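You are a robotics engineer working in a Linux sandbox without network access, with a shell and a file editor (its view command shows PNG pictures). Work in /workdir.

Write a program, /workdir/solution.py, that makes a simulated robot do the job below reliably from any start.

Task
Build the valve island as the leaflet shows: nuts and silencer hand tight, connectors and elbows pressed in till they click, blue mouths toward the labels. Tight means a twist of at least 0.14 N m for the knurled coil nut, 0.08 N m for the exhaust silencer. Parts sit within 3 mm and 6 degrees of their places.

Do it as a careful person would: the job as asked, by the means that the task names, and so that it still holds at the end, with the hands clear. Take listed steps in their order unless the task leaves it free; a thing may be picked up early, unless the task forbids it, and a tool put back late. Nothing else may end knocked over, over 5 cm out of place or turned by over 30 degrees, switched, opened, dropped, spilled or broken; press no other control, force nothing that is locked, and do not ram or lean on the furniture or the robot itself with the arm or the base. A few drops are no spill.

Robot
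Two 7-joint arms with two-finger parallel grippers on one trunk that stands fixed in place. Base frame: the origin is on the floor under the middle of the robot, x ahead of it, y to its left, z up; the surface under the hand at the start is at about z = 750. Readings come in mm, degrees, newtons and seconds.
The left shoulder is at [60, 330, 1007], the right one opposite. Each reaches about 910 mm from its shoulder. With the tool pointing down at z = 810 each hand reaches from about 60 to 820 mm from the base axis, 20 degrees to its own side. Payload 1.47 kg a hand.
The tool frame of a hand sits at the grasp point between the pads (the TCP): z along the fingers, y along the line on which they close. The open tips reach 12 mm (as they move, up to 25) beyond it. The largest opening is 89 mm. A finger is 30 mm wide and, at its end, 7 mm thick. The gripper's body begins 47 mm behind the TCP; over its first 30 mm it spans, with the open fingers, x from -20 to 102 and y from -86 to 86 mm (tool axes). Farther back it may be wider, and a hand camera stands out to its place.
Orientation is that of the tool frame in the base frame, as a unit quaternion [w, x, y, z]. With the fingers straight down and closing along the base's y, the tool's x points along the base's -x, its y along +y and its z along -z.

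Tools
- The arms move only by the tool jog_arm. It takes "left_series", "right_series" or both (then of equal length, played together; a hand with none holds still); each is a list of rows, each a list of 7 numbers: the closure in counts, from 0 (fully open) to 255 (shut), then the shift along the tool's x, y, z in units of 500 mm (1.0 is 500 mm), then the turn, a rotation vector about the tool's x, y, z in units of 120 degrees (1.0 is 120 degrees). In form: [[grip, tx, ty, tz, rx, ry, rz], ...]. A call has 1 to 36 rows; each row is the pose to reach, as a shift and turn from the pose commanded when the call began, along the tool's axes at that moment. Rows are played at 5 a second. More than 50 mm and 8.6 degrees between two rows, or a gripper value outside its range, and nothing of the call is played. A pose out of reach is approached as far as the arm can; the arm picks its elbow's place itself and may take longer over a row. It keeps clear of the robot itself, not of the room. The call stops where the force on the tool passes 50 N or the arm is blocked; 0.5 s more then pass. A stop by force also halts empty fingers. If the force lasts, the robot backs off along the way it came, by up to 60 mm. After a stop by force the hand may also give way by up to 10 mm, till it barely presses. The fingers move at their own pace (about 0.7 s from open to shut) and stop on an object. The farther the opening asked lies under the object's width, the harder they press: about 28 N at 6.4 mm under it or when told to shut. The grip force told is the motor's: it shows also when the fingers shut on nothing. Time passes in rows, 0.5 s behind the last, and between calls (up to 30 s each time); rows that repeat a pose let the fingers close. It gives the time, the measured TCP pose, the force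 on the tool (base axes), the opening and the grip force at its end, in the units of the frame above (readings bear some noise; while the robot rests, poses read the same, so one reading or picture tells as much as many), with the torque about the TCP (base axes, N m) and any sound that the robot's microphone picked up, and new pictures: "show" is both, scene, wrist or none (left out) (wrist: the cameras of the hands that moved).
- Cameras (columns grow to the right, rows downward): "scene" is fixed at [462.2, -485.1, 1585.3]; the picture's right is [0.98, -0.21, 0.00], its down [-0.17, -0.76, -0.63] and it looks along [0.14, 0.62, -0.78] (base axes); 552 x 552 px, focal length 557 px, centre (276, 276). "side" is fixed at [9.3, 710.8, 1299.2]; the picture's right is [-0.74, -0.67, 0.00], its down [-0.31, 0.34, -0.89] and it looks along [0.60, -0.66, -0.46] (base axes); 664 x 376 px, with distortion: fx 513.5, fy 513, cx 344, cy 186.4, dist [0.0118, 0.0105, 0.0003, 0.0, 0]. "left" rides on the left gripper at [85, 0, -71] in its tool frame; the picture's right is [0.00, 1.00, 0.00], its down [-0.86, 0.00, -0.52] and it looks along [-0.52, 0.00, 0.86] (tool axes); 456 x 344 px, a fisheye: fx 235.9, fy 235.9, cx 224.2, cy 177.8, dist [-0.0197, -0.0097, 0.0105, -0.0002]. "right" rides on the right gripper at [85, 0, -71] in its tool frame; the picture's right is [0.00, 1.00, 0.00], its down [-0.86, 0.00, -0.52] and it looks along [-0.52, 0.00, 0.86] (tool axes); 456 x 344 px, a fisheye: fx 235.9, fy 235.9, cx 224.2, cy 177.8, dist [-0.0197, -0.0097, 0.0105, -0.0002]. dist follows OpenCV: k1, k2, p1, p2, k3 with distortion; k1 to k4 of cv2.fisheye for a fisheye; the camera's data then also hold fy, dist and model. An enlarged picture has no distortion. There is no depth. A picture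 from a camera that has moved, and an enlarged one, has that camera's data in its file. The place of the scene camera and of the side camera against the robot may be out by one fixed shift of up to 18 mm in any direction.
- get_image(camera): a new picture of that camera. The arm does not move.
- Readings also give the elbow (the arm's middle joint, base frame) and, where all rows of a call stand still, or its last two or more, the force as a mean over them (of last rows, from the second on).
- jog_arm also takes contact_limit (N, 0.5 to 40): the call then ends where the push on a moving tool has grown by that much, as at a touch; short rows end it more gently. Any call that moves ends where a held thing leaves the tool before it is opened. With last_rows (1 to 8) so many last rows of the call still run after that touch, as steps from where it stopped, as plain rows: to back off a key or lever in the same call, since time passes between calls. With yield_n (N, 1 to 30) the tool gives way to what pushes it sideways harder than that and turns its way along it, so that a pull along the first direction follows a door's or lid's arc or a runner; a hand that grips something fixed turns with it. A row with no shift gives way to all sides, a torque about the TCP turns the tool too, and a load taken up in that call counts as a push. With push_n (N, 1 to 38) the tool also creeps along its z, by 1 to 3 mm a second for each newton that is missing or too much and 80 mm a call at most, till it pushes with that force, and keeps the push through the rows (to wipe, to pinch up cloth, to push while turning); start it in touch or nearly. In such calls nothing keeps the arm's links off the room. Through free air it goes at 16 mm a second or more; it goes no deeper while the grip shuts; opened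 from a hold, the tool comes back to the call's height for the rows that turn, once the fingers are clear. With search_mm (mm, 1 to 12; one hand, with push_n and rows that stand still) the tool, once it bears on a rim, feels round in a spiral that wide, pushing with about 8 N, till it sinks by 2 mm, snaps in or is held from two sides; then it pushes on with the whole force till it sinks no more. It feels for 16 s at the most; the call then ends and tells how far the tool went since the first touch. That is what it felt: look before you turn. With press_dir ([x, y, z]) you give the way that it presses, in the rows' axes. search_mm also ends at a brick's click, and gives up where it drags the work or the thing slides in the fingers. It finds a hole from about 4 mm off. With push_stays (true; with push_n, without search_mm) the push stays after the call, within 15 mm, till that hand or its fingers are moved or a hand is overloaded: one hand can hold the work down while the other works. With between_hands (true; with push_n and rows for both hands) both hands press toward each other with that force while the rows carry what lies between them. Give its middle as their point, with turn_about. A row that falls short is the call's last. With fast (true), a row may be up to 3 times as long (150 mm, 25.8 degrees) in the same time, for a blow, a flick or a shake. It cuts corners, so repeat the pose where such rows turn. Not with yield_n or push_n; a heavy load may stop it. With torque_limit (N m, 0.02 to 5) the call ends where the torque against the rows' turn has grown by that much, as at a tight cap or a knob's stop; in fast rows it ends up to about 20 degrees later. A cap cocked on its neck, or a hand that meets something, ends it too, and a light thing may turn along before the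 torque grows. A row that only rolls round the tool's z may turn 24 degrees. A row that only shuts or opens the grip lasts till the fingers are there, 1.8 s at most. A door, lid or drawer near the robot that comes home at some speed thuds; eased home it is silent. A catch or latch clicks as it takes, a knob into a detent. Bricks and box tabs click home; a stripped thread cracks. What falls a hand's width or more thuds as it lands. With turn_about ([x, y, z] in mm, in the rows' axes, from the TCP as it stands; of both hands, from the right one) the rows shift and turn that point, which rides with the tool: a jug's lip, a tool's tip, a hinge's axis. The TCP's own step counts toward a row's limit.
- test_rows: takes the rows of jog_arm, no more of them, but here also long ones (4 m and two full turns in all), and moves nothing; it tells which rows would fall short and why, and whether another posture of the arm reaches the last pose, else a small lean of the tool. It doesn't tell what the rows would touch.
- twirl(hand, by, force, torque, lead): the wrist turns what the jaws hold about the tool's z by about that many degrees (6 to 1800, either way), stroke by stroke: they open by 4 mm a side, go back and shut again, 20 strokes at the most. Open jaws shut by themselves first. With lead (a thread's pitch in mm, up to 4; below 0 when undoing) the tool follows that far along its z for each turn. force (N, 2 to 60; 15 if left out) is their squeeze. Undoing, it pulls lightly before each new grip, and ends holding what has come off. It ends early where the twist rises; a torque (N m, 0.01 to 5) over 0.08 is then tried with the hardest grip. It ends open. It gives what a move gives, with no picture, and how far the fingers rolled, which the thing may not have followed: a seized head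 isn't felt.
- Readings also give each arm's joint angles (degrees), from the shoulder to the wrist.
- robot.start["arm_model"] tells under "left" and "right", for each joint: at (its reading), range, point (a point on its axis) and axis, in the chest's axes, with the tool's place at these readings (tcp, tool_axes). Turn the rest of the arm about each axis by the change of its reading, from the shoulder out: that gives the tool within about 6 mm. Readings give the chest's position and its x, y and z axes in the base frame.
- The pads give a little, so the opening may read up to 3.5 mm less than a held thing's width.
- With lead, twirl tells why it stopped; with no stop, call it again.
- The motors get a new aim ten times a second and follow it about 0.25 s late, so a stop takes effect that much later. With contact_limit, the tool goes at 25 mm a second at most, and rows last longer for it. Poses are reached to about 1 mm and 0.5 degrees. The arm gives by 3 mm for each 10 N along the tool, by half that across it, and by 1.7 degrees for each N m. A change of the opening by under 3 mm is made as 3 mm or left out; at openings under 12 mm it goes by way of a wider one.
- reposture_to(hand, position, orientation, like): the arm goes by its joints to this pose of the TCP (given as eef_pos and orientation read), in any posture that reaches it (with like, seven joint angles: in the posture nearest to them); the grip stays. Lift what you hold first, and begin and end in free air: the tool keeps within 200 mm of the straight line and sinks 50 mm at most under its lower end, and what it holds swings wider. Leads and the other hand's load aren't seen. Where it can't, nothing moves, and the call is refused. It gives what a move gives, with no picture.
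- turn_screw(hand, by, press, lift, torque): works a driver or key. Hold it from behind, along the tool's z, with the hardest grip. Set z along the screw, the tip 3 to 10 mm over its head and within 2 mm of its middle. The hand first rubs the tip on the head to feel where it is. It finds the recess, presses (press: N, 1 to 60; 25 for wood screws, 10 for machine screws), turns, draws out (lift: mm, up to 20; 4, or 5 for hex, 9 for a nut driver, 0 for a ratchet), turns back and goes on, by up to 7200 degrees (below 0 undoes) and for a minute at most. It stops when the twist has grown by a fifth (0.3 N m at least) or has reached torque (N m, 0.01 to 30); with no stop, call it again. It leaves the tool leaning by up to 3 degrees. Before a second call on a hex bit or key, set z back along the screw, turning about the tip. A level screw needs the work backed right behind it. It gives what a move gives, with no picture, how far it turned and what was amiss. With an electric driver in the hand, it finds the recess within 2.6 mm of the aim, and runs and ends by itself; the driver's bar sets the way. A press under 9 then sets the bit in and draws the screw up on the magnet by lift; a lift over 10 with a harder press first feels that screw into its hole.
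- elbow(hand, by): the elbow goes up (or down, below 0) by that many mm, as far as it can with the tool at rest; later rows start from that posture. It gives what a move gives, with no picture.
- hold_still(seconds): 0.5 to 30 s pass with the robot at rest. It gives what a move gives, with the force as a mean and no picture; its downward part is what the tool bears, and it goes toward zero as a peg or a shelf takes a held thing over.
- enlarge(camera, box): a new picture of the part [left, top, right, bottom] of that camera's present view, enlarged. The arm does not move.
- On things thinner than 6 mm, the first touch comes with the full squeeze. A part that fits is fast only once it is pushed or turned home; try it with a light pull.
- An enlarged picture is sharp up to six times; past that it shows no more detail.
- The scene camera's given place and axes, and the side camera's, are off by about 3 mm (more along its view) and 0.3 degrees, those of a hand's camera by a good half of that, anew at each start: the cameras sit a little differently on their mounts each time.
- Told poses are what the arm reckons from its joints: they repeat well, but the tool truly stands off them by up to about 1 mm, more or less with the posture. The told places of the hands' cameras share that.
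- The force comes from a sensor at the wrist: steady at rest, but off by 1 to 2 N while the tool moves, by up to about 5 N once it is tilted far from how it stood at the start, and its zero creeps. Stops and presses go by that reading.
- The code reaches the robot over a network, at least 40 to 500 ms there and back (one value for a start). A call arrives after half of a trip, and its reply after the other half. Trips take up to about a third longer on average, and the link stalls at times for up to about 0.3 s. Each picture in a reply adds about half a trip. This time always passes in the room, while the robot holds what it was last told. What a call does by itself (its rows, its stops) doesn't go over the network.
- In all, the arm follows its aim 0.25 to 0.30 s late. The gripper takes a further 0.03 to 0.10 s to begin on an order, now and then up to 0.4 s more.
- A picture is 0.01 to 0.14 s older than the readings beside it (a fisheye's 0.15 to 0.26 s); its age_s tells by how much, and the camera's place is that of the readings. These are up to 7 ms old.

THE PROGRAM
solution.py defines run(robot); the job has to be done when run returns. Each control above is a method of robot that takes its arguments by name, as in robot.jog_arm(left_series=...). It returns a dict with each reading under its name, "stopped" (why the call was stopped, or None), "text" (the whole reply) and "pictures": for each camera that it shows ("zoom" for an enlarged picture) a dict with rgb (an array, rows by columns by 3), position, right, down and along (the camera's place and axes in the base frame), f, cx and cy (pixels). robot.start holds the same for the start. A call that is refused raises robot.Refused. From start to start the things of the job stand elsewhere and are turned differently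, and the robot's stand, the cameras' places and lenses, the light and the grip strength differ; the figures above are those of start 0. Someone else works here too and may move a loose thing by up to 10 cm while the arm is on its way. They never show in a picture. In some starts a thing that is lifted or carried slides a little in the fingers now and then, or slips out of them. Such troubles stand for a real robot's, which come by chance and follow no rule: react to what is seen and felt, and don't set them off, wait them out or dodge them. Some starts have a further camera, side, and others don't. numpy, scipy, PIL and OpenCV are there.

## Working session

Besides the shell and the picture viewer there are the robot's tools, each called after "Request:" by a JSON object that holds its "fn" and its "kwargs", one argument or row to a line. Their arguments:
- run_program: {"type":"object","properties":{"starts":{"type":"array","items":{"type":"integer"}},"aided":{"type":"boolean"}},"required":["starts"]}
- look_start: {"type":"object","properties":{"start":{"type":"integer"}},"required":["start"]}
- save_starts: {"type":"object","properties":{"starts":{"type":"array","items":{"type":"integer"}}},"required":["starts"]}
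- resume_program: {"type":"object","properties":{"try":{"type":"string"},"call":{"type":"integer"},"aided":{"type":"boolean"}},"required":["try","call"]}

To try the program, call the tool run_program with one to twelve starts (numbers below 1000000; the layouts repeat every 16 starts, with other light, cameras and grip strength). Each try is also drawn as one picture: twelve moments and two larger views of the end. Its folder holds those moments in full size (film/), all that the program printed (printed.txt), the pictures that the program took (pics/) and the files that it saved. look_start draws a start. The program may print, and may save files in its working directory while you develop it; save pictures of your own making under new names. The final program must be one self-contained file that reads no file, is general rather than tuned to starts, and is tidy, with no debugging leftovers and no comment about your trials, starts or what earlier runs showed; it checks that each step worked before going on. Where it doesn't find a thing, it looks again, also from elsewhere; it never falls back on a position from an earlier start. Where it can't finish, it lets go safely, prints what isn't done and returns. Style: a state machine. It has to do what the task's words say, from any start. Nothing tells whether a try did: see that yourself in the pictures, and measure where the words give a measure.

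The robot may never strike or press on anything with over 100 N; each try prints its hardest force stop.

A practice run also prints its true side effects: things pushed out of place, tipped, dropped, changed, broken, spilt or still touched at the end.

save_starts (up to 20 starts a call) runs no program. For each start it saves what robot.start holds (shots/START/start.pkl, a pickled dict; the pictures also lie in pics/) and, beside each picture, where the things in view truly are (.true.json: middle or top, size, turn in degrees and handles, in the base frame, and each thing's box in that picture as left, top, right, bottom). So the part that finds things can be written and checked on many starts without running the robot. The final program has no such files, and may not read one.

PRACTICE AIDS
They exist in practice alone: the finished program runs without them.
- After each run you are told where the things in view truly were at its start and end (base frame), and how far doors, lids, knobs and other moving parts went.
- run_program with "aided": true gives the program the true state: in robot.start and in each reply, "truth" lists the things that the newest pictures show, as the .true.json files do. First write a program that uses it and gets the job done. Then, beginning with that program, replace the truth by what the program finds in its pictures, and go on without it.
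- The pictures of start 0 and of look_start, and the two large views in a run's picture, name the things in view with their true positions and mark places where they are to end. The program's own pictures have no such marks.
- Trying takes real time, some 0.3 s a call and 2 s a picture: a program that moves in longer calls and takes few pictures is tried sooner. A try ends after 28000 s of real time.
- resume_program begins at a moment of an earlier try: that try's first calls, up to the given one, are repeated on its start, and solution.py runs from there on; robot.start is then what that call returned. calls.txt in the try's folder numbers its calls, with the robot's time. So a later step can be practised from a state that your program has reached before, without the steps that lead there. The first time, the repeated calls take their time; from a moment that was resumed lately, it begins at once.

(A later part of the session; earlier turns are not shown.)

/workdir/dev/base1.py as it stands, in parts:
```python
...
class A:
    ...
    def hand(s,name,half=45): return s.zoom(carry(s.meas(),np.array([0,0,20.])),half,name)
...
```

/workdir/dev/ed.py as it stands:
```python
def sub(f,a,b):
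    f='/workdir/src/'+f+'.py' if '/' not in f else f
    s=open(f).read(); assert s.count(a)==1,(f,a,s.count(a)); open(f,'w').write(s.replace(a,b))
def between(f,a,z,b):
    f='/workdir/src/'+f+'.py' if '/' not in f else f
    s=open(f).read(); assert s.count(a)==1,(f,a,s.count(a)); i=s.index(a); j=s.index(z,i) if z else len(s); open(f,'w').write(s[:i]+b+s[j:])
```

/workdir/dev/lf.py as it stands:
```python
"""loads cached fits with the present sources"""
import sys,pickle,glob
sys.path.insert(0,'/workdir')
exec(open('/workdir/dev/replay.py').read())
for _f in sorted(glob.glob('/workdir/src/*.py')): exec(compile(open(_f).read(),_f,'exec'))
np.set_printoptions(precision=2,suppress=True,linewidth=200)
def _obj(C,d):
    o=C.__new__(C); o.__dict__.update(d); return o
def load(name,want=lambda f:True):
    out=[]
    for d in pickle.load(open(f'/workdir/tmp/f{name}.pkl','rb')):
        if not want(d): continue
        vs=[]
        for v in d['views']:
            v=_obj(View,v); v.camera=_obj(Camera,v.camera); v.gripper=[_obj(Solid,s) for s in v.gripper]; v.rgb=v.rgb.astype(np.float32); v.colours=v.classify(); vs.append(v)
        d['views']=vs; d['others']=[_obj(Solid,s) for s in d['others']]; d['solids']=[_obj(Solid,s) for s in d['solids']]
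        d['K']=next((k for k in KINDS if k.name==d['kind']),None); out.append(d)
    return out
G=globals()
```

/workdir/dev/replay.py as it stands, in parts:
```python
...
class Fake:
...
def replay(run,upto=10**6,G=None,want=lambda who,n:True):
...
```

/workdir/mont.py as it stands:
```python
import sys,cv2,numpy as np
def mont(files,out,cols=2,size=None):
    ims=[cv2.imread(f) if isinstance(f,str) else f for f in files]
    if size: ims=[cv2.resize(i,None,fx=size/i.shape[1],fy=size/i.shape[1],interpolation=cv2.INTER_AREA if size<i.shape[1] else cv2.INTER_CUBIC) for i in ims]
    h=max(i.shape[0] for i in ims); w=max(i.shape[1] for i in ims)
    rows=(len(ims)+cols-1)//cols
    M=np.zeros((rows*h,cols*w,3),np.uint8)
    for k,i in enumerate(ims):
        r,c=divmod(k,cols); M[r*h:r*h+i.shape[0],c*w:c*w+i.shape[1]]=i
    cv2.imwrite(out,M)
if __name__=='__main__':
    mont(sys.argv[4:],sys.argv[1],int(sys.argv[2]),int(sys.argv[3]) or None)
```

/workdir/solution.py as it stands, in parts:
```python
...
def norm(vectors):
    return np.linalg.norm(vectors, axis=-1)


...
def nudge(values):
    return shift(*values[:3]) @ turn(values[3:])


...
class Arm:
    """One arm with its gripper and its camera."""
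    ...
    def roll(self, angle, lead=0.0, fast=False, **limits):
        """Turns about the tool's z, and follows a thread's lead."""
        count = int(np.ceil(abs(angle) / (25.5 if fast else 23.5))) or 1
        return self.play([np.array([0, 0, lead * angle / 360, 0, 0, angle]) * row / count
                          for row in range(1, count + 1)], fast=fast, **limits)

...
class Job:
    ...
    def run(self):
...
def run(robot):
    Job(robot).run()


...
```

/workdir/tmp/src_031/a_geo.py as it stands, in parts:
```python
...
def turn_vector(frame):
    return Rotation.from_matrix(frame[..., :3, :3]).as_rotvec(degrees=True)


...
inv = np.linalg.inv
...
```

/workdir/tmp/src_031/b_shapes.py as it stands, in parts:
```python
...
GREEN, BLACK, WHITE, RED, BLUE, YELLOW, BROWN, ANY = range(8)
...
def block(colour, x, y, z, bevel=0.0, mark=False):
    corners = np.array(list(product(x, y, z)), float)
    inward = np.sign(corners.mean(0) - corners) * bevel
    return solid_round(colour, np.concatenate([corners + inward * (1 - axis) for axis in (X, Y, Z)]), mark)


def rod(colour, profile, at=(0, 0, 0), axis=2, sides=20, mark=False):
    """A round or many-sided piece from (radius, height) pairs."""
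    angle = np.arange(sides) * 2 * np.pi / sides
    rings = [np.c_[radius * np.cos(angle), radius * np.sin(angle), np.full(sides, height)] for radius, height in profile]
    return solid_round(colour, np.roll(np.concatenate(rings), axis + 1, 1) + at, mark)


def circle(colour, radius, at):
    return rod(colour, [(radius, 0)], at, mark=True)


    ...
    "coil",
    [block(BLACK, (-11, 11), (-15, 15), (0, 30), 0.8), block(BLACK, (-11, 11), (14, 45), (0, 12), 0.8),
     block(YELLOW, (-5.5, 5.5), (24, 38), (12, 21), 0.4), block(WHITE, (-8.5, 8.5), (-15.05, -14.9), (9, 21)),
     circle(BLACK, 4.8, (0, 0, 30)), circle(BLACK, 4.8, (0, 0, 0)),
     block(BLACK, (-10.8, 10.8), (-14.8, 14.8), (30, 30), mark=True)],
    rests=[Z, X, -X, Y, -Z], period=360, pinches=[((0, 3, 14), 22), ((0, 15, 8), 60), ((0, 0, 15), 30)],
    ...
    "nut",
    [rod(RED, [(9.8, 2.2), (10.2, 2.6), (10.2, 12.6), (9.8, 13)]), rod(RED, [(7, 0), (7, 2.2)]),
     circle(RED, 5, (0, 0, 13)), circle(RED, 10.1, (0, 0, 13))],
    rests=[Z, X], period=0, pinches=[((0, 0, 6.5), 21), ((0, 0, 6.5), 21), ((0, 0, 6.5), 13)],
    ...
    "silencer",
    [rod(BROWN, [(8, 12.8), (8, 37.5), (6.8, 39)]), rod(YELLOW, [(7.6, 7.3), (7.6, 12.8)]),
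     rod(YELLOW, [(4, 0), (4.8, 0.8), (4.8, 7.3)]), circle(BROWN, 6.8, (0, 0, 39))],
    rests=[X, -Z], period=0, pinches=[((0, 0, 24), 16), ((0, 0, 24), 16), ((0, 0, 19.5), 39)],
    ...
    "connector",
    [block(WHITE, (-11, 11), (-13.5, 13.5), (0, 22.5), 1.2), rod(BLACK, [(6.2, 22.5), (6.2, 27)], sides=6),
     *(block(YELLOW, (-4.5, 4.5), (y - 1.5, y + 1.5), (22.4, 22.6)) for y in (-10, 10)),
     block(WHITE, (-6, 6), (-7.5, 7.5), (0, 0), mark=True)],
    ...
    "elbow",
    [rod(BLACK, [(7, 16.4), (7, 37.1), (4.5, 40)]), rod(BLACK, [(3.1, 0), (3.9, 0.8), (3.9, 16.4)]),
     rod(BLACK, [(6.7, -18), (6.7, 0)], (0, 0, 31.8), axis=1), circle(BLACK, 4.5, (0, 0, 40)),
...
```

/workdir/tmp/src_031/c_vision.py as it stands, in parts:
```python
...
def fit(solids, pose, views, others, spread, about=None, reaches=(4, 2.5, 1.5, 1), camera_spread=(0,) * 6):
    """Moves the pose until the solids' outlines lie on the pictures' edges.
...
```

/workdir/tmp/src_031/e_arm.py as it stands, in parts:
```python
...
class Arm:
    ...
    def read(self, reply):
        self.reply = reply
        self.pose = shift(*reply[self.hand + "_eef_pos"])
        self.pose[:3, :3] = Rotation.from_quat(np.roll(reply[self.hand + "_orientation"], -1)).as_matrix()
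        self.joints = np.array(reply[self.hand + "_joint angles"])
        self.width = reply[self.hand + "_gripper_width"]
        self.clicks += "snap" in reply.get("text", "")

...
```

```bash
cd /workdir && cat > tmp/e1.py <<'EOF'
exec(open('/workdir/dev/ed.py').read())
sub('b_shapes','''    [block(BLACK, (-11, 11), (-15, 15), (0, 30), 0.8), block(BLACK, (-11, 11), (14, 45), (0, 12), 0.8),
     block(YELLOW, (-5.5, 5.5), (24, 38), (12, 21), 0.4), block(WHITE, (-8.5, 8.5), (-15.05, -14.9), (9, 21)),
     circle(BLACK, 4.8, (0, 0, 30)), circle(BLACK, 4.8, (0, 0, 0)),
     block(BLACK, (-10.8, 10.8), (-14.8, 14.8), (30, 30), mark=True)],''',
'''    [block(BLACK, (-11, 11), (-15.2, 15.2), (0, 30), 0.8), block(BLACK, (-11, 11), (14, 45), (0, 12), 0.8),
     block(YELLOW, (-5.5, 5.5), (24, 38.3), (12, 20), 0.4), block(WHITE, (-8.5, 8.5), (-15.25, -15.1), (9, 21)),
     circle(BLACK, 4.8, (0, 0, 30)), circle(BLACK, 4.8, (0, 0, 0)),
     block(BLACK, (-10.8, 10.8), (-15, 15), (30, 30), mark=True)],''')
sub('b_shapes','''    [rod(RED, [(9.8, 2.2), (10.2, 2.6), (10.2, 12.6), (9.8, 13)]), rod(RED, [(7, 0), (7, 2.2)]),
     circle(RED, 5, (0, 0, 13)), circle(RED, 10.1, (0, 0, 13))],''',
'''    [rod(RED, [(9.8, 2), (10.15, 2.4), (10.15, 12.6), (9.8, 13)]), rod(RED, [(7, 0), (7, 2)]),
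     circle(RED, 5, (0, 0, 13)), circle(RED, 10, (0, 0, 13))],''')
sub('b_shapes','''    [rod(BROWN, [(8, 12.8), (8, 37.5), (6.8, 39)]), rod(YELLOW, [(7.6, 7.3), (7.6, 12.8)]),
     rod(YELLOW, [(4, 0), (4.8, 0.8), (4.8, 7.3)]), circle(BROWN, 6.8, (0, 0, 39))],''',
'''    [rod(BROWN, [(8, 12.8), (8, 37), (7, 39)]), rod(YELLOW, [(7.7, 7.3), (7.7, 12.8)]),
     rod(YELLOW, [(4, 0), (4.8, 0.8), (4.8, 7.3)]), circle(BROWN, 7, (0, 0, 39))],''')
sub('b_shapes','''    [block(WHITE, (-11, 11), (-13.5, 13.5), (0, 22.5), 1.2), rod(BLACK, [(6.2, 22.5), (6.2, 27)], sides=6),
     *(block(YELLOW, (-4.5, 4.5), (y - 1.5, y + 1.5), (22.4, 22.6)) for y in (-10, 10)),''',
'''    [block(WHITE, (-11, 11), (-13.4, 13.4), (0, 22.5), 1.2), rod(BLACK, [(6.3, 22.5), (6.3, 26.8)], sides=6),
     *(block(YELLOW, (-4.5, 4.5), (y - 1.6, y + 1.6), (22.4, 22.6)) for y in (-10, 10)),''')
s=open('/workdir/src/b_shapes.py').read().replace('31.8)','32)').replace('[(7, 16.4), (7, 37.1), (4.5, 40)]','[(6.9, 16.5), (6.9, 37.1), (4.5, 40)]').replace('(3.9, 16.4)','(3.9, 16.5)')
open('/workdir/src/b_shapes.py','w').write(s)
EOF
python3 tmp/e1.py; (python3 dev/cache.py 031_start10 &) ; cat > tmp/t1.py <<'EOF'
exec(open('/workdir/dev/lf.py').read())
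for r in ('031_start0','031_start8'):
  seen=set()
  for f in load(r,lambda f:f['who'] in('measure_hold',) and f['place']=='seat'):
    if f['n'] in seen: continue
    seen.add(f['n']); v=f['views'][0]; K=f['K']
    pose,s=fit(K.solids,f['pose'],[v],f['others'],f['spread'],f['about'],(2.5,1.5,1))
    pads=f['about']
    p2,s2=fit(K.solids,f['pose'],[v],f['others'],(3,.3,3,0,6,.5),pads,(4,4,2.5,1.5,1))
    D=inv(pads)@pose@inv(f['pose'])@pads; D2=inv(pads)@p2@inv(f['pose'])@pads
    print(r,f['n'],f['hand'][0],K.name,f'{f["out"][1]:.2f} -> {s:.2f}',D[:3,3],turn_vector(D),f'| free {s2:.2f}',D2[:3,3],turn_vector(D2))
EOF
python3 tmp/t1.py
```

```text
031_start0 80 l coil 0.85 -> 0.85 [-0.35  0.03  0.17] [-0.   -0.   -0.12] | free 0.87 [-0.49  0.04  0.32] [ 0.   -1.25 -0.12]
031_start0 99 l coil 0.76 -> 0.86 [-0.84  0.17  0.11] [-0.    0.   -0.05] | free 0.87 [-0.95  0.16  0.13] [-0.   -1.2  -0.03]
031_start0 118 l coil 0.77 -> 0.86 [-0.46  0.01  0.09] [-0.    0.   -0.07] | free 0.86 [-0.58  0.02  0.12] [-0.   -1.06 -0.09]
031_start0 138 l coil 0.75 -> 0.80 [-0.37 -0.53  0.33] [-0.    0.   -0.11] | free 0.81 [-1.   -0.52  1.08] [-0.   -0.36 -0.13]
031_start0 143 l coil 0.77 -> 0.82 [-0.45  0.06  0.23] [-0.    0.    0.04] | free 0.84 [-1.21  0.07  1.18] [-0.   -0.46  0.04]
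031_start0 170 l nut 0.96 -> 0.96 [-0.93 -0.42 -0.13] [-0. -0. -0.] | free 0.96 [-0.74 -0.42 -0.32] [-0.   -0.52  0.02]
031_start0 233 l nut 0.96 -> 0.96 [ 0.39 -0.06 -0.07] [0.   0.   0.02] | free 0.96 [ 0.78 -0.08 -0.47] [ 0.   -0.29  0.02]
031_start0 295 l nut 0.97 -> 0.97 [ 0.32 -0.29 -0.02] [ 0.  0. -0.] | free 0.97 [ 0.32 -0.28 -0.02] [-0.  -0.3  0. ]
031_start0 357 l nut 0.97 -> 0.97 [ 0.31 -0.27  0.05] [0. 0. 0.] | free 0.97 [-0.1  -0.27  0.44] [ 0.   -0.53 -0.  ]
031_start0 459 r silencer 0.64 -> 0.66 [ 0.01  0.17 -0.23] [-0. -0.  0.] | free 0.67 [ 0.54  0.13 -0.77] [-0.   -0.    0.02]
031_start0 535 l connector 0.64 -> 0.64 [0.21 0.23 0.01] [-0.    0.   -0.12] | free 0.63 [0.21 0.23 0.03] [-0.   -0.28 -0.14]
031_start0 578 l connector 0.67 -> 0.68 [ 0.14  0.24 -0.05] [-0.   -0.   -0.14] | free 0.66 [ 0.34  0.24 -0.17] [-0.   -1.09 -0.13]
031_start0 639 l connector 0.66 -> 0.66 [0.43 0.28 0.  ] [-0.    0.   -0.15] | free 0.65 [ 0.53  0.29 -0.07] [ 0.   -0.71 -0.15]
031_start0 701 l connector 0.66 -> 0.67 [ 0.9   0.15 -0.12] [ 0.    0.   -0.03] | free 0.66 [ 1.42  0.15 -0.62] [-0.   -0.64 -0.03]
031_start0 746 l elbow 0.95 -> 0.95 [ 0.52 -0.46 -0.23] [ 0.   -0.   -0.06] | free 0.95 [ 1.14 -0.5  -0.71] [ 0.    0.05 -0.01]
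031_start0 752 l elbow 0.93 -> 0.93 [1.02 0.1  0.  ] [ 0.   -0.    0.17] | free 0.92 [ 1.41  0.1  -0.21] [0.   0.38 0.12]
031_start0 758 l elbow 0.95 -> 0.94 [-0.08 -0.17 -0.15] [ 0.    0.   -0.14] | free 0.95 [ 0.46 -0.2  -0.55] [ 0.    0.13 -0.1 ]
031_start0 764 l elbow 0.96 -> 0.95 [ 0.1   0.17 -0.16] [0.   0.   0.05] | free 0.96 [ 0.61  0.16 -0.58] [0.   0.   0.07]
031_start0 823 l elbow 0.95 -> 0.95 [ 0.25 -0.54 -0.17] [-0.   -0.   -0.23] | free 0.94 [ 0.66 -0.54 -0.46] [ 0.    0.08 -0.27]
031_start0 871 l elbow 0.95 -> 0.96 [ 0.67 -0.09 -0.09] [-0.   -0.   -0.08] | free 0.95 [ 0.79 -0.09 -0.21] [-0.   -0.12 -0.1 ]
031_start0 876 l elbow 0.95 -> 0.95 [ 0.62 -0.55 -0.07] [-0.   -0.   -0.01] | free 0.95 [ 0.72 -0.55 -0.17] [-0.   -0.13 -0.01]
031_start0 922 r elbow 0.94 -> 0.94 [0.03 0.1  0.06] [-0.   -0.   -0.07] | free 0.94 [-0.04  0.1   0.18] [-0.    0.1  -0.07]
031_start8 78 r coil 0.84 -> 0.90 [-0.77  0.06  0.44] [-0.   -0.   -0.03] | free 0.90 [-1.08  0.07  0.72] [-0.   -1.04 -0.06]
031_start8 100 r coil 0.78 -> 0.90 [ 0.38 -0.08  0.16] [ 0.   -0.   -0.07] | free 0.91 [ 0.24 -0.09  0.18] [ 0.   -1.18 -0.06]
031_start8 119 l coil 0.76 -> 0.84 [ 0.32 -0.21  0.38] [ 0.   -0.   -0.27] | free 0.87 [ 0.18 -0.23  0.62] [-0.   -1.13 -0.24]
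031_start8 140 l coil 0.72 -> 0.86 [-0.73 -0.01  0.36] [-0.    0.   -0.16] | free 0.87 [-0.99 -0.01  0.64] [ 0.   -1.26 -0.15]
031_start8 159 l nut 0.94 -> 0.94 [ 0.7  -0.11  0.07] [-0. -0.  0.] | free 0.94 [ 0.49 -0.12  0.3 ] [-0.   -0.22  0.01]
031_start8 220 l nut 0.93 -> 0.93 [ 0.28  0.25 -0.04] [ 0.   -0.   -0.02] | free 0.93 [ 0.35  0.22 -0.08] [ 0.   -1.24 -0.  ]
031_start8 282 l nut 0.93 -> 0.93 [ 0.3  -0.21  0.04] [-0.   -0.   -0.01] | free 0.93 [ 0.07 -0.2   0.28] [-0.   -0.36 -0.01]
031_start8 344 l nut 0.98 -> 0.98 [-0.83 -0.53 -0.27] [ 0.  0. -0.] | free 0.98 [-0.42 -0.54 -0.73] [ 0.   -0.56 -0.  ]
031_start8 428 r silencer 0.64 -> 0.64 [-0.69  0.82 -0.17] [-0. -0.  0.] | free 0.68 [-0.23  0.95 -0.82] [-0.    0.4  -0.01]
031_start8 497 r connector 0.65 -> 0.66 [ 0.14 -0.03  0.  ] [ 0.   -0.   -0.07] | free 0.63 [ 0.26 -0.04 -0.03] [ 0.   -1.17 -0.15]
031_start8 540 r connector 0.65 -> 0.66 [ 0.93 -0.04 -0.03] [ 0.    0.   -0.08] | free 0.66 [ 1.52 -0.03 -0.69] [ 0.   -1.37 -0.1 ]
031_start8 603 r connector 0.67 -> 0.69 [ 0.12  0.06 -0.07] [ 0.   -0.   -0.05] | free 0.67 [ 0.71  0.07 -0.7 ] [ 0.   -1.34 -0.07]
031_start8 666 r connector 0.66 -> 0.69 [ 0.15  0.34 -0.07] [ 0.   -0.   -0.04] | free 0.68 [ 0.42  0.34 -0.27] [ 0.   -1.11 -0.03]
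031_start8 709 r elbow 0.97 -> 0.97 [-0.95  0.61  0.05] [-0.   -0.    0.24] | free 0.97 [-1.5   0.6   0.52] [-0.   -0.74  0.22]
031_start8 715 r elbow 0.97 -> 0.97 [0.34 0.03 0.02] [ 0.   -0.    0.05] | free 0.97 [-0.11  0.03  0.38] [ 0.   -0.88  0.03]
031_start8 759 r elbow 0.84 -> 0.81 [-0.   -0.14  0.1 ] [-0.    0.   -0.13] | free 0.81 [-0.26 -0.15  0.35] [ 0.    0.09 -0.11]
031_start8 841 r elbow 0.96 -> 0.96 [ 0.28  1.   -0.03] [-0.   -0.   -0.15] | free 0.96 [-0.16  1.01  0.22] [-0.   -1.07 -0.17]
031_start8 902 r elbow 0.97 -> 0.97 [-0.82  0.71 -0.07] [-0.   -0.   -0.49] | free 0.97 [-1.44  0.71  0.3 ] [ 0.   -1.5  -0.48]
```

```bash
cd /workdir && cat > tmp/t2.py <<'EOF'
exec(open('/workdir/dev/replay.py').read())
G=globals(); name=sys.argv[1]
d=glob.glob(f'/workdir/runs/{name}*')[0]; os.chdir('/workdir/tmp')
exec(compile(open(d+'/solution.py').read(),d+'/solution.py','exec'),G)
np.set_printoptions(precision=2,suppress=True,linewidth=200)
_play=Arm.play
def play(s,steps,**k):
    a0=s.aim; want=s.aim@nudge(steps[-1]); r=_play(s,steps,**k)
    fr=sys._getframe(1); names=[]
    while fr: names.append(fr.f_code.co_name); fr=fr.f_back
    if ('lower' in names or 'press' in names) and JOB.transfer.place=='seat':
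        T=JOB.target
        print(SPY.n,s.hand[0],JOB.transfer.part.kind.name,'step',(want-a0)[:3,3],'aim-T',(want-T)[:3,3],'pose-T',(s.pose-T)[:3,3],'rot',turn_vector(s.pose@inv(T)),'F',s.reply[s.hand+'_force'],'M',s.reply[s.hand+'_wrist_torque'])
    return r
Arm.play=play
try: run(Fake(d,10**6))
except Done: pass
EOF
python3 tmp/t2.py 031_start10 > tmp/o10.txt; grep -E "coil|elbow" tmp/o10.txt
```

```text
80 r coil step [  2.08   0.24 -14.75] aim-T [ 0.  0. 43.] pose-T [-0.2  -0.04 42.97] rot [ 0.23 -0.   -0.07] F [-0.3, 0.2, -0.8] M [-0.02, -0.03, 0.0]
81 r coil step [  0.2    0.04 -44.47] aim-T [ 0.2   0.04 -1.47] pose-T [ 0.5   0.36 -0.03] rot [ 0.23 -0.11 -0.07] F [-0.4, 0.2, 2.0] M [-0.07, -0.03, 0.0]
102 l coil step [  0.35   0.52 -15.28] aim-T [-0.  0. 43.] pose-T [-0.11  0.64 42.23] rot [0.   0.   0.13] F [0.2, 0.2, -0.5] M [-0.02, 0.03, -0.01]
103 l coil step [ 0.11 -0.64  0.77] aim-T [ 0.11 -0.64 43.77] pose-T [ 0.59 -0.86 43.43] rot [0.   0.   0.13] F [0.3, -0.1, -1.3] M [0.02, 0.05, -0.01]
104 l coil step [ -0.59   0.86 -44.93] aim-T [-0.48  0.22 -1.16] pose-T [-0.01 -0.06 27.93] rot [0.11 0.11 0.13] F [-0.9, 0.6, 0.1] M [0.03, 0.02, -0.01]
108 l coil step [  0.09   0.12 -15.02] aim-T [ 0. -0. 43.] pose-T [ 0.21  0.18 43.65] rot [0.   0.   0.12] F [-0.1, 0.0, -0.4] M [0.0, 0.0, -0.01]
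109 l coil step [-0.21 -0.18 -0.65] aim-T [-0.21 -0.18 42.35] pose-T [-0.09  0.18 43.15] rot [0.   0.   0.12] F [0.2, 0.1, -0.5] M [-0.01, 0.04, -0.02]
110 l coil step [  0.09  -0.18 -44.65] aim-T [-0.13 -0.36 -2.29] pose-T [-0.29 -0.12  0.45] rot [-0.11 -0.11  0.12] F [-1.8, 1.4, 3.2] M [-0.04, 0.04, 0.0]
130 r coil step [ -0.75  -0.38 -14.2 ] aim-T [ 0.  0. 43.] pose-T [ 0.05 -0.76 43.17] rot [-0.    0.11  0.08] F [0.1, 0.3, -1.1] M [-0.03, 0.02, -0.01]
131 r coil step [-0.05  0.76 -0.17] aim-T [-0.05  0.76 42.83] pose-T [ 0.45 -0.06 42.57] rot [-0.    0.11  0.08] F [-0.1, 0.3, -0.8] M [-0.04, -0.01, -0.01]
132 r coil step [ -0.45   0.06 -44.07] aim-T [-0.5   0.82 -1.25] pose-T [ 0.05  0.34 -0.23] rot [ 0.   -0.11  0.08] F [2.7, -0.5, 0.9] M [-0.06, -0.14, -0.01]
158 l coil step [ -2.06   1.07 -14.82] aim-T [ 0.  0. 43.] pose-T [-0.18  0.48 42.85] rot [-0.23  0.2  -0.22] F [0.3, 0.1, -0.6] M [0.0, 0.05, -0.01]
159 l coil step [ 0.18 -0.48  0.15] aim-T [ 0.18 -0.48 43.15] pose-T [-0.18  0.38 42.65] rot [-0.23  0.2  -0.22] F [0.1, 0.4, -0.6] M [-0.06, 0.02, -0.01]
160 l coil step [  0.18  -0.38 -44.15] aim-T [ 0.36 -0.86 -1.01] pose-T [-0.08 -0.32 26.75] rot [-0.11  0.2  -0.22] F [-0.2, 0.4, -0.7] M [0.02, 0.05, -0.01]
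164 l coil step [  0.04  -0.06 -15.11] aim-T [-0.  0. 43.] pose-T [ 0.36 -0.24 43.76] rot [ 0.23 -0.03 -0.03] F [-0.1, 0.3, -0.7] M [-0.03, -0.02, -0.01]
165 l coil step [-0.36  0.24 -0.76] aim-T [-0.36  0.24 42.24] pose-T [-0.14 -0.24 42.76] rot [ 0.23 -0.03 -0.03] F [0.2, 0.2, -0.8] M [-0.02, 0.03, -0.01]
166 l coil step [  0.14   0.24 -44.26] aim-T [-0.22  0.47 -2.03] pose-T [-0.24 -0.44 26.86] rot [ 0.23 -0.03 -0.03] F [0.1, 0.5, -0.6] M [-0.02, 0.06, -0.01]
170 l coil step [  1.27   0.54 -15.16] aim-T [-0.  0. 43.] pose-T [ 0.33  0.26 43.42] rot [ 0.11 -0.14  0.11] F [0.1, 0.0, -0.5] M [0.0, 0.02, -0.01]
171 l coil step [-0.33 -0.26 -0.42] aim-T [-0.33 -0.26 42.58] pose-T [ 0.43  0.26 43.52] rot [-0.   -0.14  0.11] F [0.2, 0.3, -0.7] M [-0.03, 0.04, -0.01]
172 l coil step [ -0.43  -0.26 -45.02] aim-T [-0.76 -0.52 -2.44] pose-T [-0.67 -0.14 28.12] rot [ 0.11 -0.14  0.23] F [-1.1, 0.6, 0.7] M [-0.02, 0.01, -0.02]
176 l coil step [ -1.64   0.08 -15.  ] aim-T [-0.  0. 43.] pose-T [ 0.44  0.92 42.53] rot [ 0.11 -0.14 -0.02] F [0.1, 0.2, -0.6] M [-0.02, 0.01, -0.02]
177 l coil step [-0.44 -0.92  0.47] aim-T [-0.44 -0.92 43.47] pose-T [ 0.54 -0.38 43.63] rot [-0.   -0.14 -0.02] F [0.3, 0.3, -0.8] M [-0.05, 0.04, -0.01]
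178 l coil step [ -0.54   0.38 -45.13] aim-T [-0.99 -0.55 -1.65] pose-T [1.34 0.02 3.23] rot [-0.35  0.2   0.2 ] F [0.4, 3.6, 6.1] M [0.07, 0.25, 0.0]
182 l coil step [ -0.54   1.27 -14.96] aim-T [ 0.  0. 43.] pose-T [ 0.94  0.63 42.78] rot [-0.34  0.09  0.22] F [0.2, 0.3, -0.6] M [-0.03, 0.02, -0.02]
183 l coil step [-0.94 -0.63  0.22] aim-T [-0.94 -0.63 43.22] pose-T [-0.66 -0.07 42.88] rot [-0.34  0.09  0.22] F [-0.1, 0.1, -0.5] M [-0.01, -0.02, -0.02]
184 l coil step [  0.66   0.07 -44.38] aim-T [-0.29 -0.56 -1.16] pose-T [ 0.04 -1.07  2.08] rot [-0.46  0.2   0.22] F [-2.5, -0.5, 5.3] M [-0.06, 0.26, -0.01]
799 r elbow step [ -0.13  -1.   -14.81] aim-T [-0.  0. 21.] pose-T [-0.08  0.01 21.01] rot [ 0.    0.   -0.02] F [1.2, 0.6, -0.7] M [-0.09, 0.18, -0.02]
800 r elbow step [  0.08  -0.01 -22.51] aim-T [ 0.08 -0.01 -1.51] pose-T [ 0.12  0.21 14.71] rot [ 0.    0.   -0.02] F [1.1, 0.6, -0.2] M [-0.09, 0.17, -0.02]
804 r elbow step [  0.13  -0.5  -14.78] aim-T [-0.  0. 21.] pose-T [-0.13 -0.1  21.49] rot [ 0.    0.   -0.16] F [1.3, 0.1, -0.4] M [-0.02, 0.19, -0.02]
805 r elbow step [ 0.13  0.1  -0.49] aim-T [ 0.13  0.1  20.51] pose-T [-0.23 -0.1  20.09] rot [ 0.    0.   -0.16] F [1.5, 0.4, -0.2] M [-0.06, 0.22, -0.01]
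806 r elbow step [  0.23   0.1  -21.59] aim-T [ 0.35  0.21 -1.08] pose-T [-0.33  0.3  14.39] rot [ 0.    0.   -0.16] F [1.3, 0.2, -0.3] M [-0.03, 0.24, -0.03]
810 r elbow step [  1.23  -0.3  -14.84] aim-T [ 0. -0. 21.] pose-T [ 0.17 -0.1  20.93] rot [ 0.    0.   -0.06] F [1.4, 0.5, -0.6] M [-0.07, 0.21, -0.01]
811 r elbow step [ -0.17   0.1  -22.43] aim-T [-0.17  0.1  -1.43] pose-T [-0.23  0.3  15.13] rot [ 0.    0.   -0.06] F [1.1, 0.2, -0.4] M [-0.04, 0.2, -0.01]
815 r elbow step [ -2.12  -0.23 -14.98] aim-T [ 0.  0. 21.] pose-T [ 0.12 -0.27 21.  ] rot [ 0.   -0.11  0.38] F [1.6, 0.5, -0.3] M [-0.08, 0.26, -0.02]
816 r elbow step [ -0.12   0.27 -22.5 ] aim-T [-0.12  0.27 -1.5 ] pose-T [0.92 0.03 1.4 ] rot [ 0.11 -0.11  0.38] F [0.8, 0.4, 3.4] M [-0.09, 0.29, -0.02]
817 r elbow step [ -0.    0.  -19.4] aim-T [ -0.12   0.27 -20.91] pose-T [ 1.32  0.23 -0.2 ] rot [0.11 0.11 0.38] F [2.1, 0.9, 0.5] M [-0.03, 0.42, -0.01]
818 r elbow step [0. 0. 0.] aim-T [ 1.32  0.23 -0.2 ] pose-T [ 1.22  0.13 -0.2 ] rot [0.23 0.   0.38] F [3.3, 2.6, -0.6] M [-0.03, 0.36, -0.07]
872 r elbow step [ -0.94   0.71 -14.26] aim-T [ 0.  0. 21.] pose-T [ 0.43 -0.27 20.49] rot [0.11 0.11 0.12] F [1.5, 0.1, -0.6] M [-0.02, 0.22, -0.03]
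873 r elbow step [-0.43  0.27  0.51] aim-T [-0.43  0.27 21.51] pose-T [-0.77  0.23 21.69] rot [0.11 0.11 0.24] F [1.4, 0.0, -0.6] M [0.0, 0.23, -0.03]
874 r elbow step [  0.77  -0.23 -23.19] aim-T [ 0.34  0.03 -1.67] pose-T [0.33 0.33 1.19] rot [0.   0.11 0.12] F [-0.8, -1.3, 5.1] M [-0.09, 0.25, -0.03]
875 r elbow step [  0.     0.   -19.19] aim-T [  0.34   0.03 -20.86] pose-T [0.33 0.43 0.09] rot [0.11 0.11 0.12] F [1.3, 0.2, -0.5] M [-0.04, 0.21, -0.03]
876 r elbow step [-0.  0.  0.] aim-T [0.33 0.43 0.09] pose-T [0.33 0.43 0.09] rot [0.11 0.11 0.12] F [0.6, -0.5, 0.0] M [-0.01, 0.2, -0.04]
Not fitted: elbow, elbow
```

```bash
cd /workdir && cat > tmp/t3.py <<'EOF'
exec(open('/workdir/dev/replay.py').read())
G=globals(); name=sys.argv[1]
d=glob.glob(f'/workdir/runs/{name}*')[0]; os.chdir('/workdir/tmp')
exec(compile(open(d+'/solution.py').read(),d+'/solution.py','exec'),G)
R=[]
_play=Arm.play
def play(s,steps,**k):
    a0=s.aim; p0=s.pose; want=s.aim@nudge(steps[-1]); r=_play(s,steps,**k)
    fr=sys._getframe(1); names=[]
    while fr: names.append(fr.f_code.co_name); fr=fr.f_back
    R.append(dict(n=SPY.n,names=names,a0=a0,p0=p0,want=want,pose=s.pose,ok=r,rows=len(steps),t=s.reply['time'],F=s.reply[s.hand+'_force'],hand=s.hand,lim=k))
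    return r
Arm.play=play
try: run(Fake(d,10**6))
except Done: pass
pickle.dump(R,open(f'/workdir/tmp/p{name}.pkl','wb'))
EOF
python3 tmp/t3.py 031_start0 & python3 tmp/t3.py 031_start8; wait
cat > tmp/t4.py <<'EOF'
import pickle,numpy as np
np.set_printoptions(precision=2,suppress=True,linewidth=200)
R=pickle.load(open('tmp/p031_start0.pkl','rb'))+pickle.load(open('tmp/p031_start8.pkl','rb'))
rows=[]
for r in R:
    if not r['ok']: continue
    e0=(r['p0']-r['a0'])[:3,3]; e=(r['pose']-r['want'])[:3,3]; st=(r['want']-r['a0'])[:3,3]
    rot=np.degrees(np.arccos(np.clip((np.trace(r['want'][:3,:3].T@r['a0'][:3,:3])-1)/2,-1,1)))
    rows.append((e0,e,st,rot,r))
for lo,hi in((-1,0.001),(0.001,2),(2,10),(10,20),(20,60),(60,500)):
    S=[x for x in rows if lo<np.linalg.norm(x[2])<=hi and np.linalg.norm(x[0])>0 and x[3]<5 and not {'regrip','screw','press'}&set(x[4]['names'])]
    if len(S)<3: continue
    E0=np.array([x[0] for x in S]); E=np.array([x[1] for x in S])
    print(lo,hi,len(S),'mean',E.mean(0),'std',E.std(0),'corr',np.array([np.corrcoef(E0[:,k],E[:,k])[0,1] for k in range(3)]),'max',abs(E).max(0))
EOF
python3 tmp/t4.py
```

```text
The valve island is built.
The valve island is built.
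-1 0.001 172 mean [-0.    0.01  0.16] std [0.38 0.29 0.92] corr [0.8  0.68 0.91] max [1.5  0.9  5.29]
0.001 2 85 mean [0.02 0.01 0.01] std [0.34 0.35 0.36] corr [-0.    0.4   0.12] max [0.79 1.47 0.75]
2 10 10 mean [-0.01 -0.    0.12] std [0.35 0.23 0.4 ] corr [0.1  0.2  0.36] max [0.6  0.34 0.9 ]
10 20 201 mean [0.04 0.01 0.16] std [0.33 0.32 0.77] corr [ 0.07  0.21 -0.02] max [1.32 1.23 5.19]
20 60 232 mean [-0.01  0.01  0.23] std [0.35 0.3  0.79] corr [0.28 0.27 0.08] max [1.58 1.5  5.04]
60 500 13 mean [-0.1  -0.04  0.  ] std [0.4  0.33 0.36] corr [0.15 0.03 0.4 ] max [0.71 0.8  0.55]
```

```bash
cd /workdir && cat > dev/x_search.py <<'EOF'
import numpy as np
from scipy.spatial.transform import Rotation
np.set_printoptions(precision=2,suppress=True,linewidth=200)
HAND,REL,ENTRY,DEEP,N='left',(-0.01,-0.06,27.93),43,18,14
def run(robot):
    S={'r':robot.start}
    pos=lambda: np.array(S['r'][HAND+'_eef_pos'])
    R=Rotation.from_quat(np.roll(S['r'][HAND+'_orientation'],-1)).as_matrix()
    T=pos()-REL; S['aim']=pos()
    def play(points,**k):
        rows=[[255,*map(float,R.T@(p-S['aim'])/500),0,0,0] for p in points]
        t0=S['r']['time']; S['r']=r=robot.jog_arm(**{HAND+'_series':rows},**k)
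        S['aim']=pos() if r['stopped'] or 'push_n' in k else points[-1]
        return f"{pos()-T} F{r[HAND+'_force']} M{r[HAND+'_wrist_torque']} dt{r['time']-t0:.1f} {(r['stopped'] or '')[:150]}"
    def line(p,stride,**k):
        n=int(np.clip(np.ceil(np.linalg.norm(p-S['aim'])/stride),1,35)); a=S['aim']
        return play([a+(p-a)*min(i/n,1) for i in range(1,n+2)],**k)
    rng=np.random.default_rng(0); m=0
    for trial in range(N):
        line(pos()*(1,1,0)+(0,0,T[2]+ENTRY),10)
        a=trial*2.4; d=np.array([np.cos(a),np.sin(a),0])*(0.5+0.9*rng.random())
        line(T+d+(0,0,ENTRY),10)
        print('trial',trial,d,'F0',S['r'][HAND+'_force'],'\n  down',line(T+d+(0,0,DEEP),1.3,contact_limit=5))
        if pos()[2]-T[2]<DEEP+2: continue
        m+=1
        if m%2:
            print('  search',play([S['aim']]*2,push_n=4,search_mm=3)); print('   ',[l for l in S['r']['text'].split('\n') if not l.startswith(('left','right','chest','time'))])
        else:
            p=pos()
            for rad in (0.6,1.2):
                print('  ring',rad,play([p+(0,0,-2)]+[p+(rad*np.cos(a),rad*np.sin(a),-2) for a in np.arange(9)*np.pi/4]+[p+(0,0,-2)]))
                if pos()[2]<p[2]-1.2: break
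            print('  on',line(pos()*(1,1,0)+(0,0,T[2]+DEEP),1.3,contact_limit=5))
EOF
cp dev/x_search.py solution.py
```

```text
(no output)
```

Request:
{"fn": "resume_program", "kwargs": {
  "try": "031_start10",
  "call": 104,
  "aided": true
}}

```text
start 10: the program ran to its end; ended at 345 s after 60 calls; force stops 0; side effects: vi coil2 is still touched; picture: runs/032_start10/film.png
truly, at the start (base frame, mm): valve coil middle [369.0, 92.0, 765.0], turned -103.0 degrees; valve coil middle [608.0, 240.0, 765.0], turned 74.0 degrees; valve coil middle [392.0, -21.0, 765.0], turned 170.0 degrees; valve coil middle [300.0, 156.0, 765.0], turned 65.0 degrees; knurled coil nut middle [435.0, 64.0, 756.0], turned -63.0 degrees; knurled coil nut middle [455.0, -44.0, 756.0], turned 32.0 degrees; knurled coil nut middle [652.0, 183.0, 756.0], turned -169.0 degrees; knurled coil nut middle [687.0, 112.0, 756.0], turned -25.0 degrees; coil connector middle [499.0, -189.0, 761.0], turned -135.0 degrees; coil connector middle [400.0, -173.0, 761.0], turned 118.0 degrees; coil connector middle [750.0, -63.0, 761.0], turned 86.0 degrees; coil connector middle [599.0, -343.0, 761.0], turned -96.0 degrees; air elbow middle [743.0, 44.0, 757.0], turned 170.0 degrees; air elbow middle [473.0, -269.0, 757.0], turned 84.0 degrees; air elbow middle [461.0, -124.0, 757.0], turned -149.0 degrees; air elbow middle [643.0, -184.0, 757.0], turned 164.0 degrees
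truly, at the end (base frame, mm): valve coil middle [577.0, 62.0, 797.0], turned -90.0 degrees; valve coil middle [577.0, 17.0, 824.0], turned -90.0 degrees; valve coil middle [392.0, -21.0, 765.0], turned 170.0 degrees; valve coil middle [300.0, 156.0, 765.0], turned 65.0 degrees; knurled coil nut middle [435.0, 64.0, 756.0], turned -63.0 degrees; knurled coil nut middle [455.0, -44.0, 756.0], turned 32.0 degrees; knurled coil nut middle [652.0, 183.0, 756.0], turned -169.0 degrees; knurled coil nut middle [687.0, 112.0, 756.0], turned -25.0 degrees; coil connector middle [499.0, -189.0, 761.0], turned -135.0 degrees; coil connector middle [400.0, -173.0, 761.0], turned 118.0 degrees; coil connector middle [750.0, -63.0, 761.0], turned 86.0 degrees; coil connector middle [599.0, -343.0, 761.0], turned -96.0 degrees; air elbow middle [743.0, 44.0, 757.0], turned 170.0 degrees; air elbow middle [473.0, -269.0, 757.0], turned 84.0 degrees; air elbow middle [461.0, -124.0, 757.0], turned -149.0 degrees; air elbow middle [643.0, -184.0, 757.0], turned 164.0 degrees
 and bears again, or is held from two sides; the commanded pose is now the measured one
    ['the left tool went since the first touch: [-0.8, 0.7, -10.2]', 'stopped in row 2 (left hand): it sank and bears again, or is held from two sides; the commanded pose is now the measured one']
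trial 9 [-1.24  0.51  0.  ] F0 [0.2, 0.1, -0.6] 
  down [-1.01  0.54 18.13] F[0.0, 0.1, -0.6] M[0.0, 0.01, -0.01] dt5.0 
trial 10 [ 0.52 -1.12  0.  ] F0 [0.2, 0.2, -0.7] 
  down [ 0.19 -0.26 38.43] F[-0.5, 0.8, -0.1] M[-0.03, 0.04, -0.01] dt2.2 stopped in row 7 (left hand): the force on the tool changed by as much as was asked; the commanded pose now lies on the row's line, as far along as th
  ring 0.6 [ 0.49 -0.46 38.53] F[-3.4, 3.7, 4.1] M[0.11, 0.19, -0.01] dt2.9 
  ring 1.2 [ 0.09 -0.36 38.13] F[-2.6, 2.4, 2.8] M[0.09, 0.16, -0.01] dt2.9 
  on [-0.01 -0.36 37.93] F[-0.2, 1.0, 0.4] M[-0.01, 0.06, -0.01] dt1.6 stopped in row 4 (left hand): the force on the tool changed by as much as was asked; the commanded pose now lies on the row's line, as far along as th
trial 11 [0.15 0.48 0.  ] F0 [0.0, 0.2, -0.9] 
  down [-0.01 -0.26 37.73] F[-0.2, 0.6, -0.8] M[0.0, 0.05, -0.01] dt2.2 stopped in row 7 (left hand): the force on the tool changed by as much as was asked; the commanded pose now lies on the row's line, as far along as th
  search [-0.51  0.64  0.73] F[0.0, 0.5, 0.4] M[-0.01, -0.01, -0.01] dt8.1 stopped in row 2 (left hand): it sank and bears again, or is held from two sides; the commanded pose is now the measured one
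    ['the left tool went since the first touch: [-0.9, 0.5, -28.0]', 'stopped in row 2 (left hand): it sank and bears again, or is held from two sides; the commanded pose is now the measured one']
trial 12 [-1.1  -0.64  0.  ] F0 [0.2, 0.2, -0.4] 
  down [-1.11  0.34 18.43] F[0.8, 3.1, 0.3] M[0.02, 0.0, -0.01] dt4.9 
trial 13 [ 0.52 -0.11  0.  ] F0 [0.2, 0.2, -0.6] 
  down [-0.11  0.34 37.33] F[-0.3, 0.3, -0.8] M[-0.03, 0.0, -0.01] dt2.2 stopped in row 7 (left hand): the force on the tool changed by as much as was asked; the commanded pose now lies on the row's line, as far along as th
  ring 0.6 [-0.21 -0.16 36.53] F[-0.4, 1.0, -1.1] M[-0.01, 0.05, -0.02] dt3.0 
  ring 1.2 [ 0.09  0.14 36.03] F[-1.0, 0.7, -0.6] M[-0.04, 0.03, -0.02] dt2.9 
  on [-0.51  0.34 27.93] F[-1.0, 0.8, 0.0] M[-0.04, -0.01, -0.01] dt2.8 stopped in row 10 (left hand): the force on the tool changed by as much as was asked; the commanded pose now lies on the row's line, as far along as t
```

```bash
cd /workdir && cut -c1-200 runs/032_start10/printed.txt | sed 's/stopped in row/s/; s/the force on the tool changed.*/CONTACT/; s/; the commanded.*//'
```

```text
trial 0 [1.07 0.   0.  ] F0 [-0.1, 0.1, -0.9] 
  down [ 0.29  0.24 28.53] F[-0.6, 0.6, 0.0] M[-0.05, 0.04, -0.01] dt3.7 s 15 (left hand): CONTACT
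  search [-0.61  0.04  0.43] F[-0.1, 0.8, 0.5] M[-0.02, 0.06, -0.02] dt5.7 s 2 (left hand): it sank and bears again, or is held from two sides
    ['the left tool went since the first touch: [-1.2, -0.3, -27.8]', 's 2 (left hand): it sank and bears again, or is held from two sides
trial 1 [-0.55  0.5   0.  ] F0 [0.1, 0.3, -0.6] 
  down [-0.21  0.54 17.53] F[0.0, -0.2, -0.4] M[0.03, 0.02, 0.0] dt5.0 
trial 2 [ 0.05 -0.53  0.  ] F0 [0.1, -0.1, -0.8] 
  down [ 0.09 -0.46 37.43] F[0.0, 0.2, -0.7] M[0.01, 0.03, -0.02] dt2.3 s 8 (left hand): CONTACT
  ring 0.6 [ 0.39 -0.36 35.93] F[0.1, 0.2, -0.8] M[-0.02, 0.02, -0.01] dt2.9 
  on [ 0.09 -0.36 28.33] F[-0.5, 0.6, -0.3] M[-0.01, 0.05, -0.01] dt2.7 s 10 (left hand): CONTACT
trial 3 [0.31 0.41 0.  ] F0 [0.3, 0.1, -0.7] 
  down [-0.41  0.34 27.63] F[-0.1, 0.4, -0.8] M[-0.05, 0.06, -0.01] dt3.8 s 16 (left hand): CONTACT
  search [-0.81  1.24  0.53] F[1.0, -0.8, 0.4] M[-0.02, 0.04, -0.01] dt14.2 s 2 (left hand): it sank and bears again, or is held from two sides
    ['the left tool went since the first touch: [-0.8, 1.0, 0.0]', 's 2 (left hand): it sank and bears again, or is held from two sides
trial 4 [-1.21 -0.21  0.  ] F0 [0.1, 0.4, -0.8] 
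  down [-1.21  0.64 17.83] F[0.9, 2.7, 0.1] M[0.05, -0.02, -0.01] dt4.9 
trial 5 [ 1.12 -0.71  0.  ] F0 [0.2, 0.0, -1.0] 
  down [ 0.09 -0.06 38.43] F[0.0, 0.6, -0.1] M[0.0, 0.09, -0.01] dt2.3 s 7 (left hand): CONTACT
  ring 0.6 [ 0.29  0.44 38.03] F[-2.4, 2.0, 2.7] M[0.04, 0.17, -0.01] dt3.0 
  ring 1.2 [-0.11  0.14 34.93] F[-1.5, 1.7, -1.2] M[0.06, 0.12, -0.01] dt2.9 
  on [-0.11  0.44 28.63] F[-0.7, 1.1, -0.1] M[-0.02, 0.04, -0.01] dt2.6 s 9 (left hand): CONTACT
trial 6 [-0.27  1.01  0.  ] F0 [0.2, 0.4, -0.5] 
  down [ 0.09  0.54 37.43] F[-0.3, 0.3, -0.3] M[0.0, 0.03, 0.0] dt2.3 s 7 (left hand): CONTACT
  search [-0.61  0.94  0.43] F[0.0, 0.0, 0.6] M[0.01, 0.0, -0.01] dt6.7 s 2 (left hand): it sank and bears again, or is held from two sides
    ['the left tool went since the first touch: [-0.6, 0.2, -27.7]', 's 2 (left hand): it sank and bears again, or is held from two sides
trial 7 [-0.53 -1.03  0.  ] F0 [0.0, 0.5, -0.7] 
  down [-0.31 -0.06 37.43] F[0.1, 0.8, -0.8] M[-0.02, 0.03, -0.01] dt2.4 s 8 (left hand): CONTACT
  ring 0.6 [-0.71 -0.26 35.73] F[0.6, 2.8, -1.3] M[0.06, 0.01, -0.01] dt2.9 
  on [-0.71 -0.16 28.53] F[0.5, 1.6, -0.1] M[0.02, 0.0, -0.01] dt2.4 s 8 (left hand): CONTACT
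trial 8 [0.93 0.34 0.  ] F0 [0.3, 0.1, -0.6] 
  down [ 0.09  0.04 38.43] F[-0.1, 0.5, -0.3] M[0.04, 0.09, -0.01] dt2.3 s 7 (left hand): CONTACT
  search [-0.31  0.54 28.23] F[-0.5, 0.2, -0.6] M[0.02, -0.01, -0.01] dt3.8 s 2 (left hand): it sank and bears again, or is held from two sides
    ['the left tool went since the first touch: [-0.8, 0.7, -10.2]', 's 2 (left hand): it sank and bears again, or is held from two sides
trial 9 [-1.24  0.51  0.  ] F0 [0.2, 0.1, -0.6] 
  down [-1.01  0.54 18.13] F[0.0, 0.1, -0.6] M[0.0, 0.01, -0.01] dt5.0 
trial 10 [ 0.52 -1.12  0.  ] F0 [0.2, 0.2, -0.7] 
  down [ 0.19 -0.26 38.43] F[-0.5, 0.8, -0.1] M[-0.03, 0.04, -0.01] dt2.2 s 7 (left hand): CONTACT
  ring 0.6 [ 0.49 -0.46 38.53] F[-3.4, 3.7, 4.1] M[0.11, 0.19, -0.01] dt2.9 
  ring 1.2 [ 0.09 -0.36 38.13] F[-2.6, 2.4, 2.8] M[0.09, 0.16, -0.01] dt2.9 
  on [-0.01 -0.36 37.93] F[-0.2, 1.0, 0.4] M[-0.01, 0.06, -0.01] dt1.6 s 4 (left hand): CONTACT
trial 11 [0.15 0.48 0.  ] F0 [0.0, 0.2, -0.9] 
  down [-0.01 -0.26 37.73] F[-0.2, 0.6, -0.8] M[0.0, 0.05, -0.01] dt2.2 s 7 (left hand): CONTACT
  search [-0.51  0.64  0.73] F[0.0, 0.5, 0.4] M[-0.01, -0.01, -0.01] dt8.1 s 2 (left hand): it sank and bears again, or is held from two sides
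    ['the left tool went since the first touch: [-0.9, 0.5, -28.0]', 's 2 (left hand): it sank and bears again, or is held from two sides
trial 12 [-1.1  -0.64  0.  ] F0 [0.2, 0.2, -0.4] 
  down [-1.11  0.34 18.43] F[0.8, 3.1, 0.3] M[0.02, 0.0, -0.01] dt4.9 
trial 13 [ 0.52 -0.11  0.  ] F0 [0.2, 0.2, -0.6] 
  down [-0.11  0.34 37.33] F[-0.3, 0.3, -0.8] M[-0.03, 0.0, -0.01] dt2.2 s 7 (left hand): CONTACT
  ring 0.6 [-0.21 -0.16 36.53] F[-0.4, 1.0, -1.1] M[-0.01, 0.05, -0.02] dt3.0 
  ring 1.2 [ 0.09  0.14 36.03] F[-1.0, 0.7, -0.6] M[-0.04, 0.03, -0.02] dt2.9 
  on [-0.51  0.34 27.93] F[-1.0, 0.8, 0.0] M[-0.04, -0.01, -0.01] dt2.8 s 10 (left hand): CONTACT
```

```bash
cd /workdir && python3 - <<'EOF'
s=open('dev/x_search.py').read()
s=s.replace("HAND,REL,ENTRY,DEEP,N='left',(-0.01,-0.06,27.93),43,18,14","HAND,REL,ENTRY,DEEP,N='right',(0.12,0.21,14.71),21,6,14").replace("if m%2:","if 1:").replace("(0.5+0.9*rng.random())","(0.5+2*rng.random())")
s=s.replace("print('   ',[l for l in S['r']['text'].split('\\n') if not l.startswith(('left','right','chest','time'))])","print('   ',[l[:70] for l in S['r']['text'].split('\\n') if not l.startswith(('left','right','chest','time','stopped'))])")
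s=s.replace("{(r['stopped'] or '')[:150]}","{(r['stopped'] or '').split(':')[-1].split(';')[0].replace('the force on the tool changed by as much as was asked','CONTACT')[:100]}")
open('solution.py','w').write(s)
EOF
```

```text
(no output)
```

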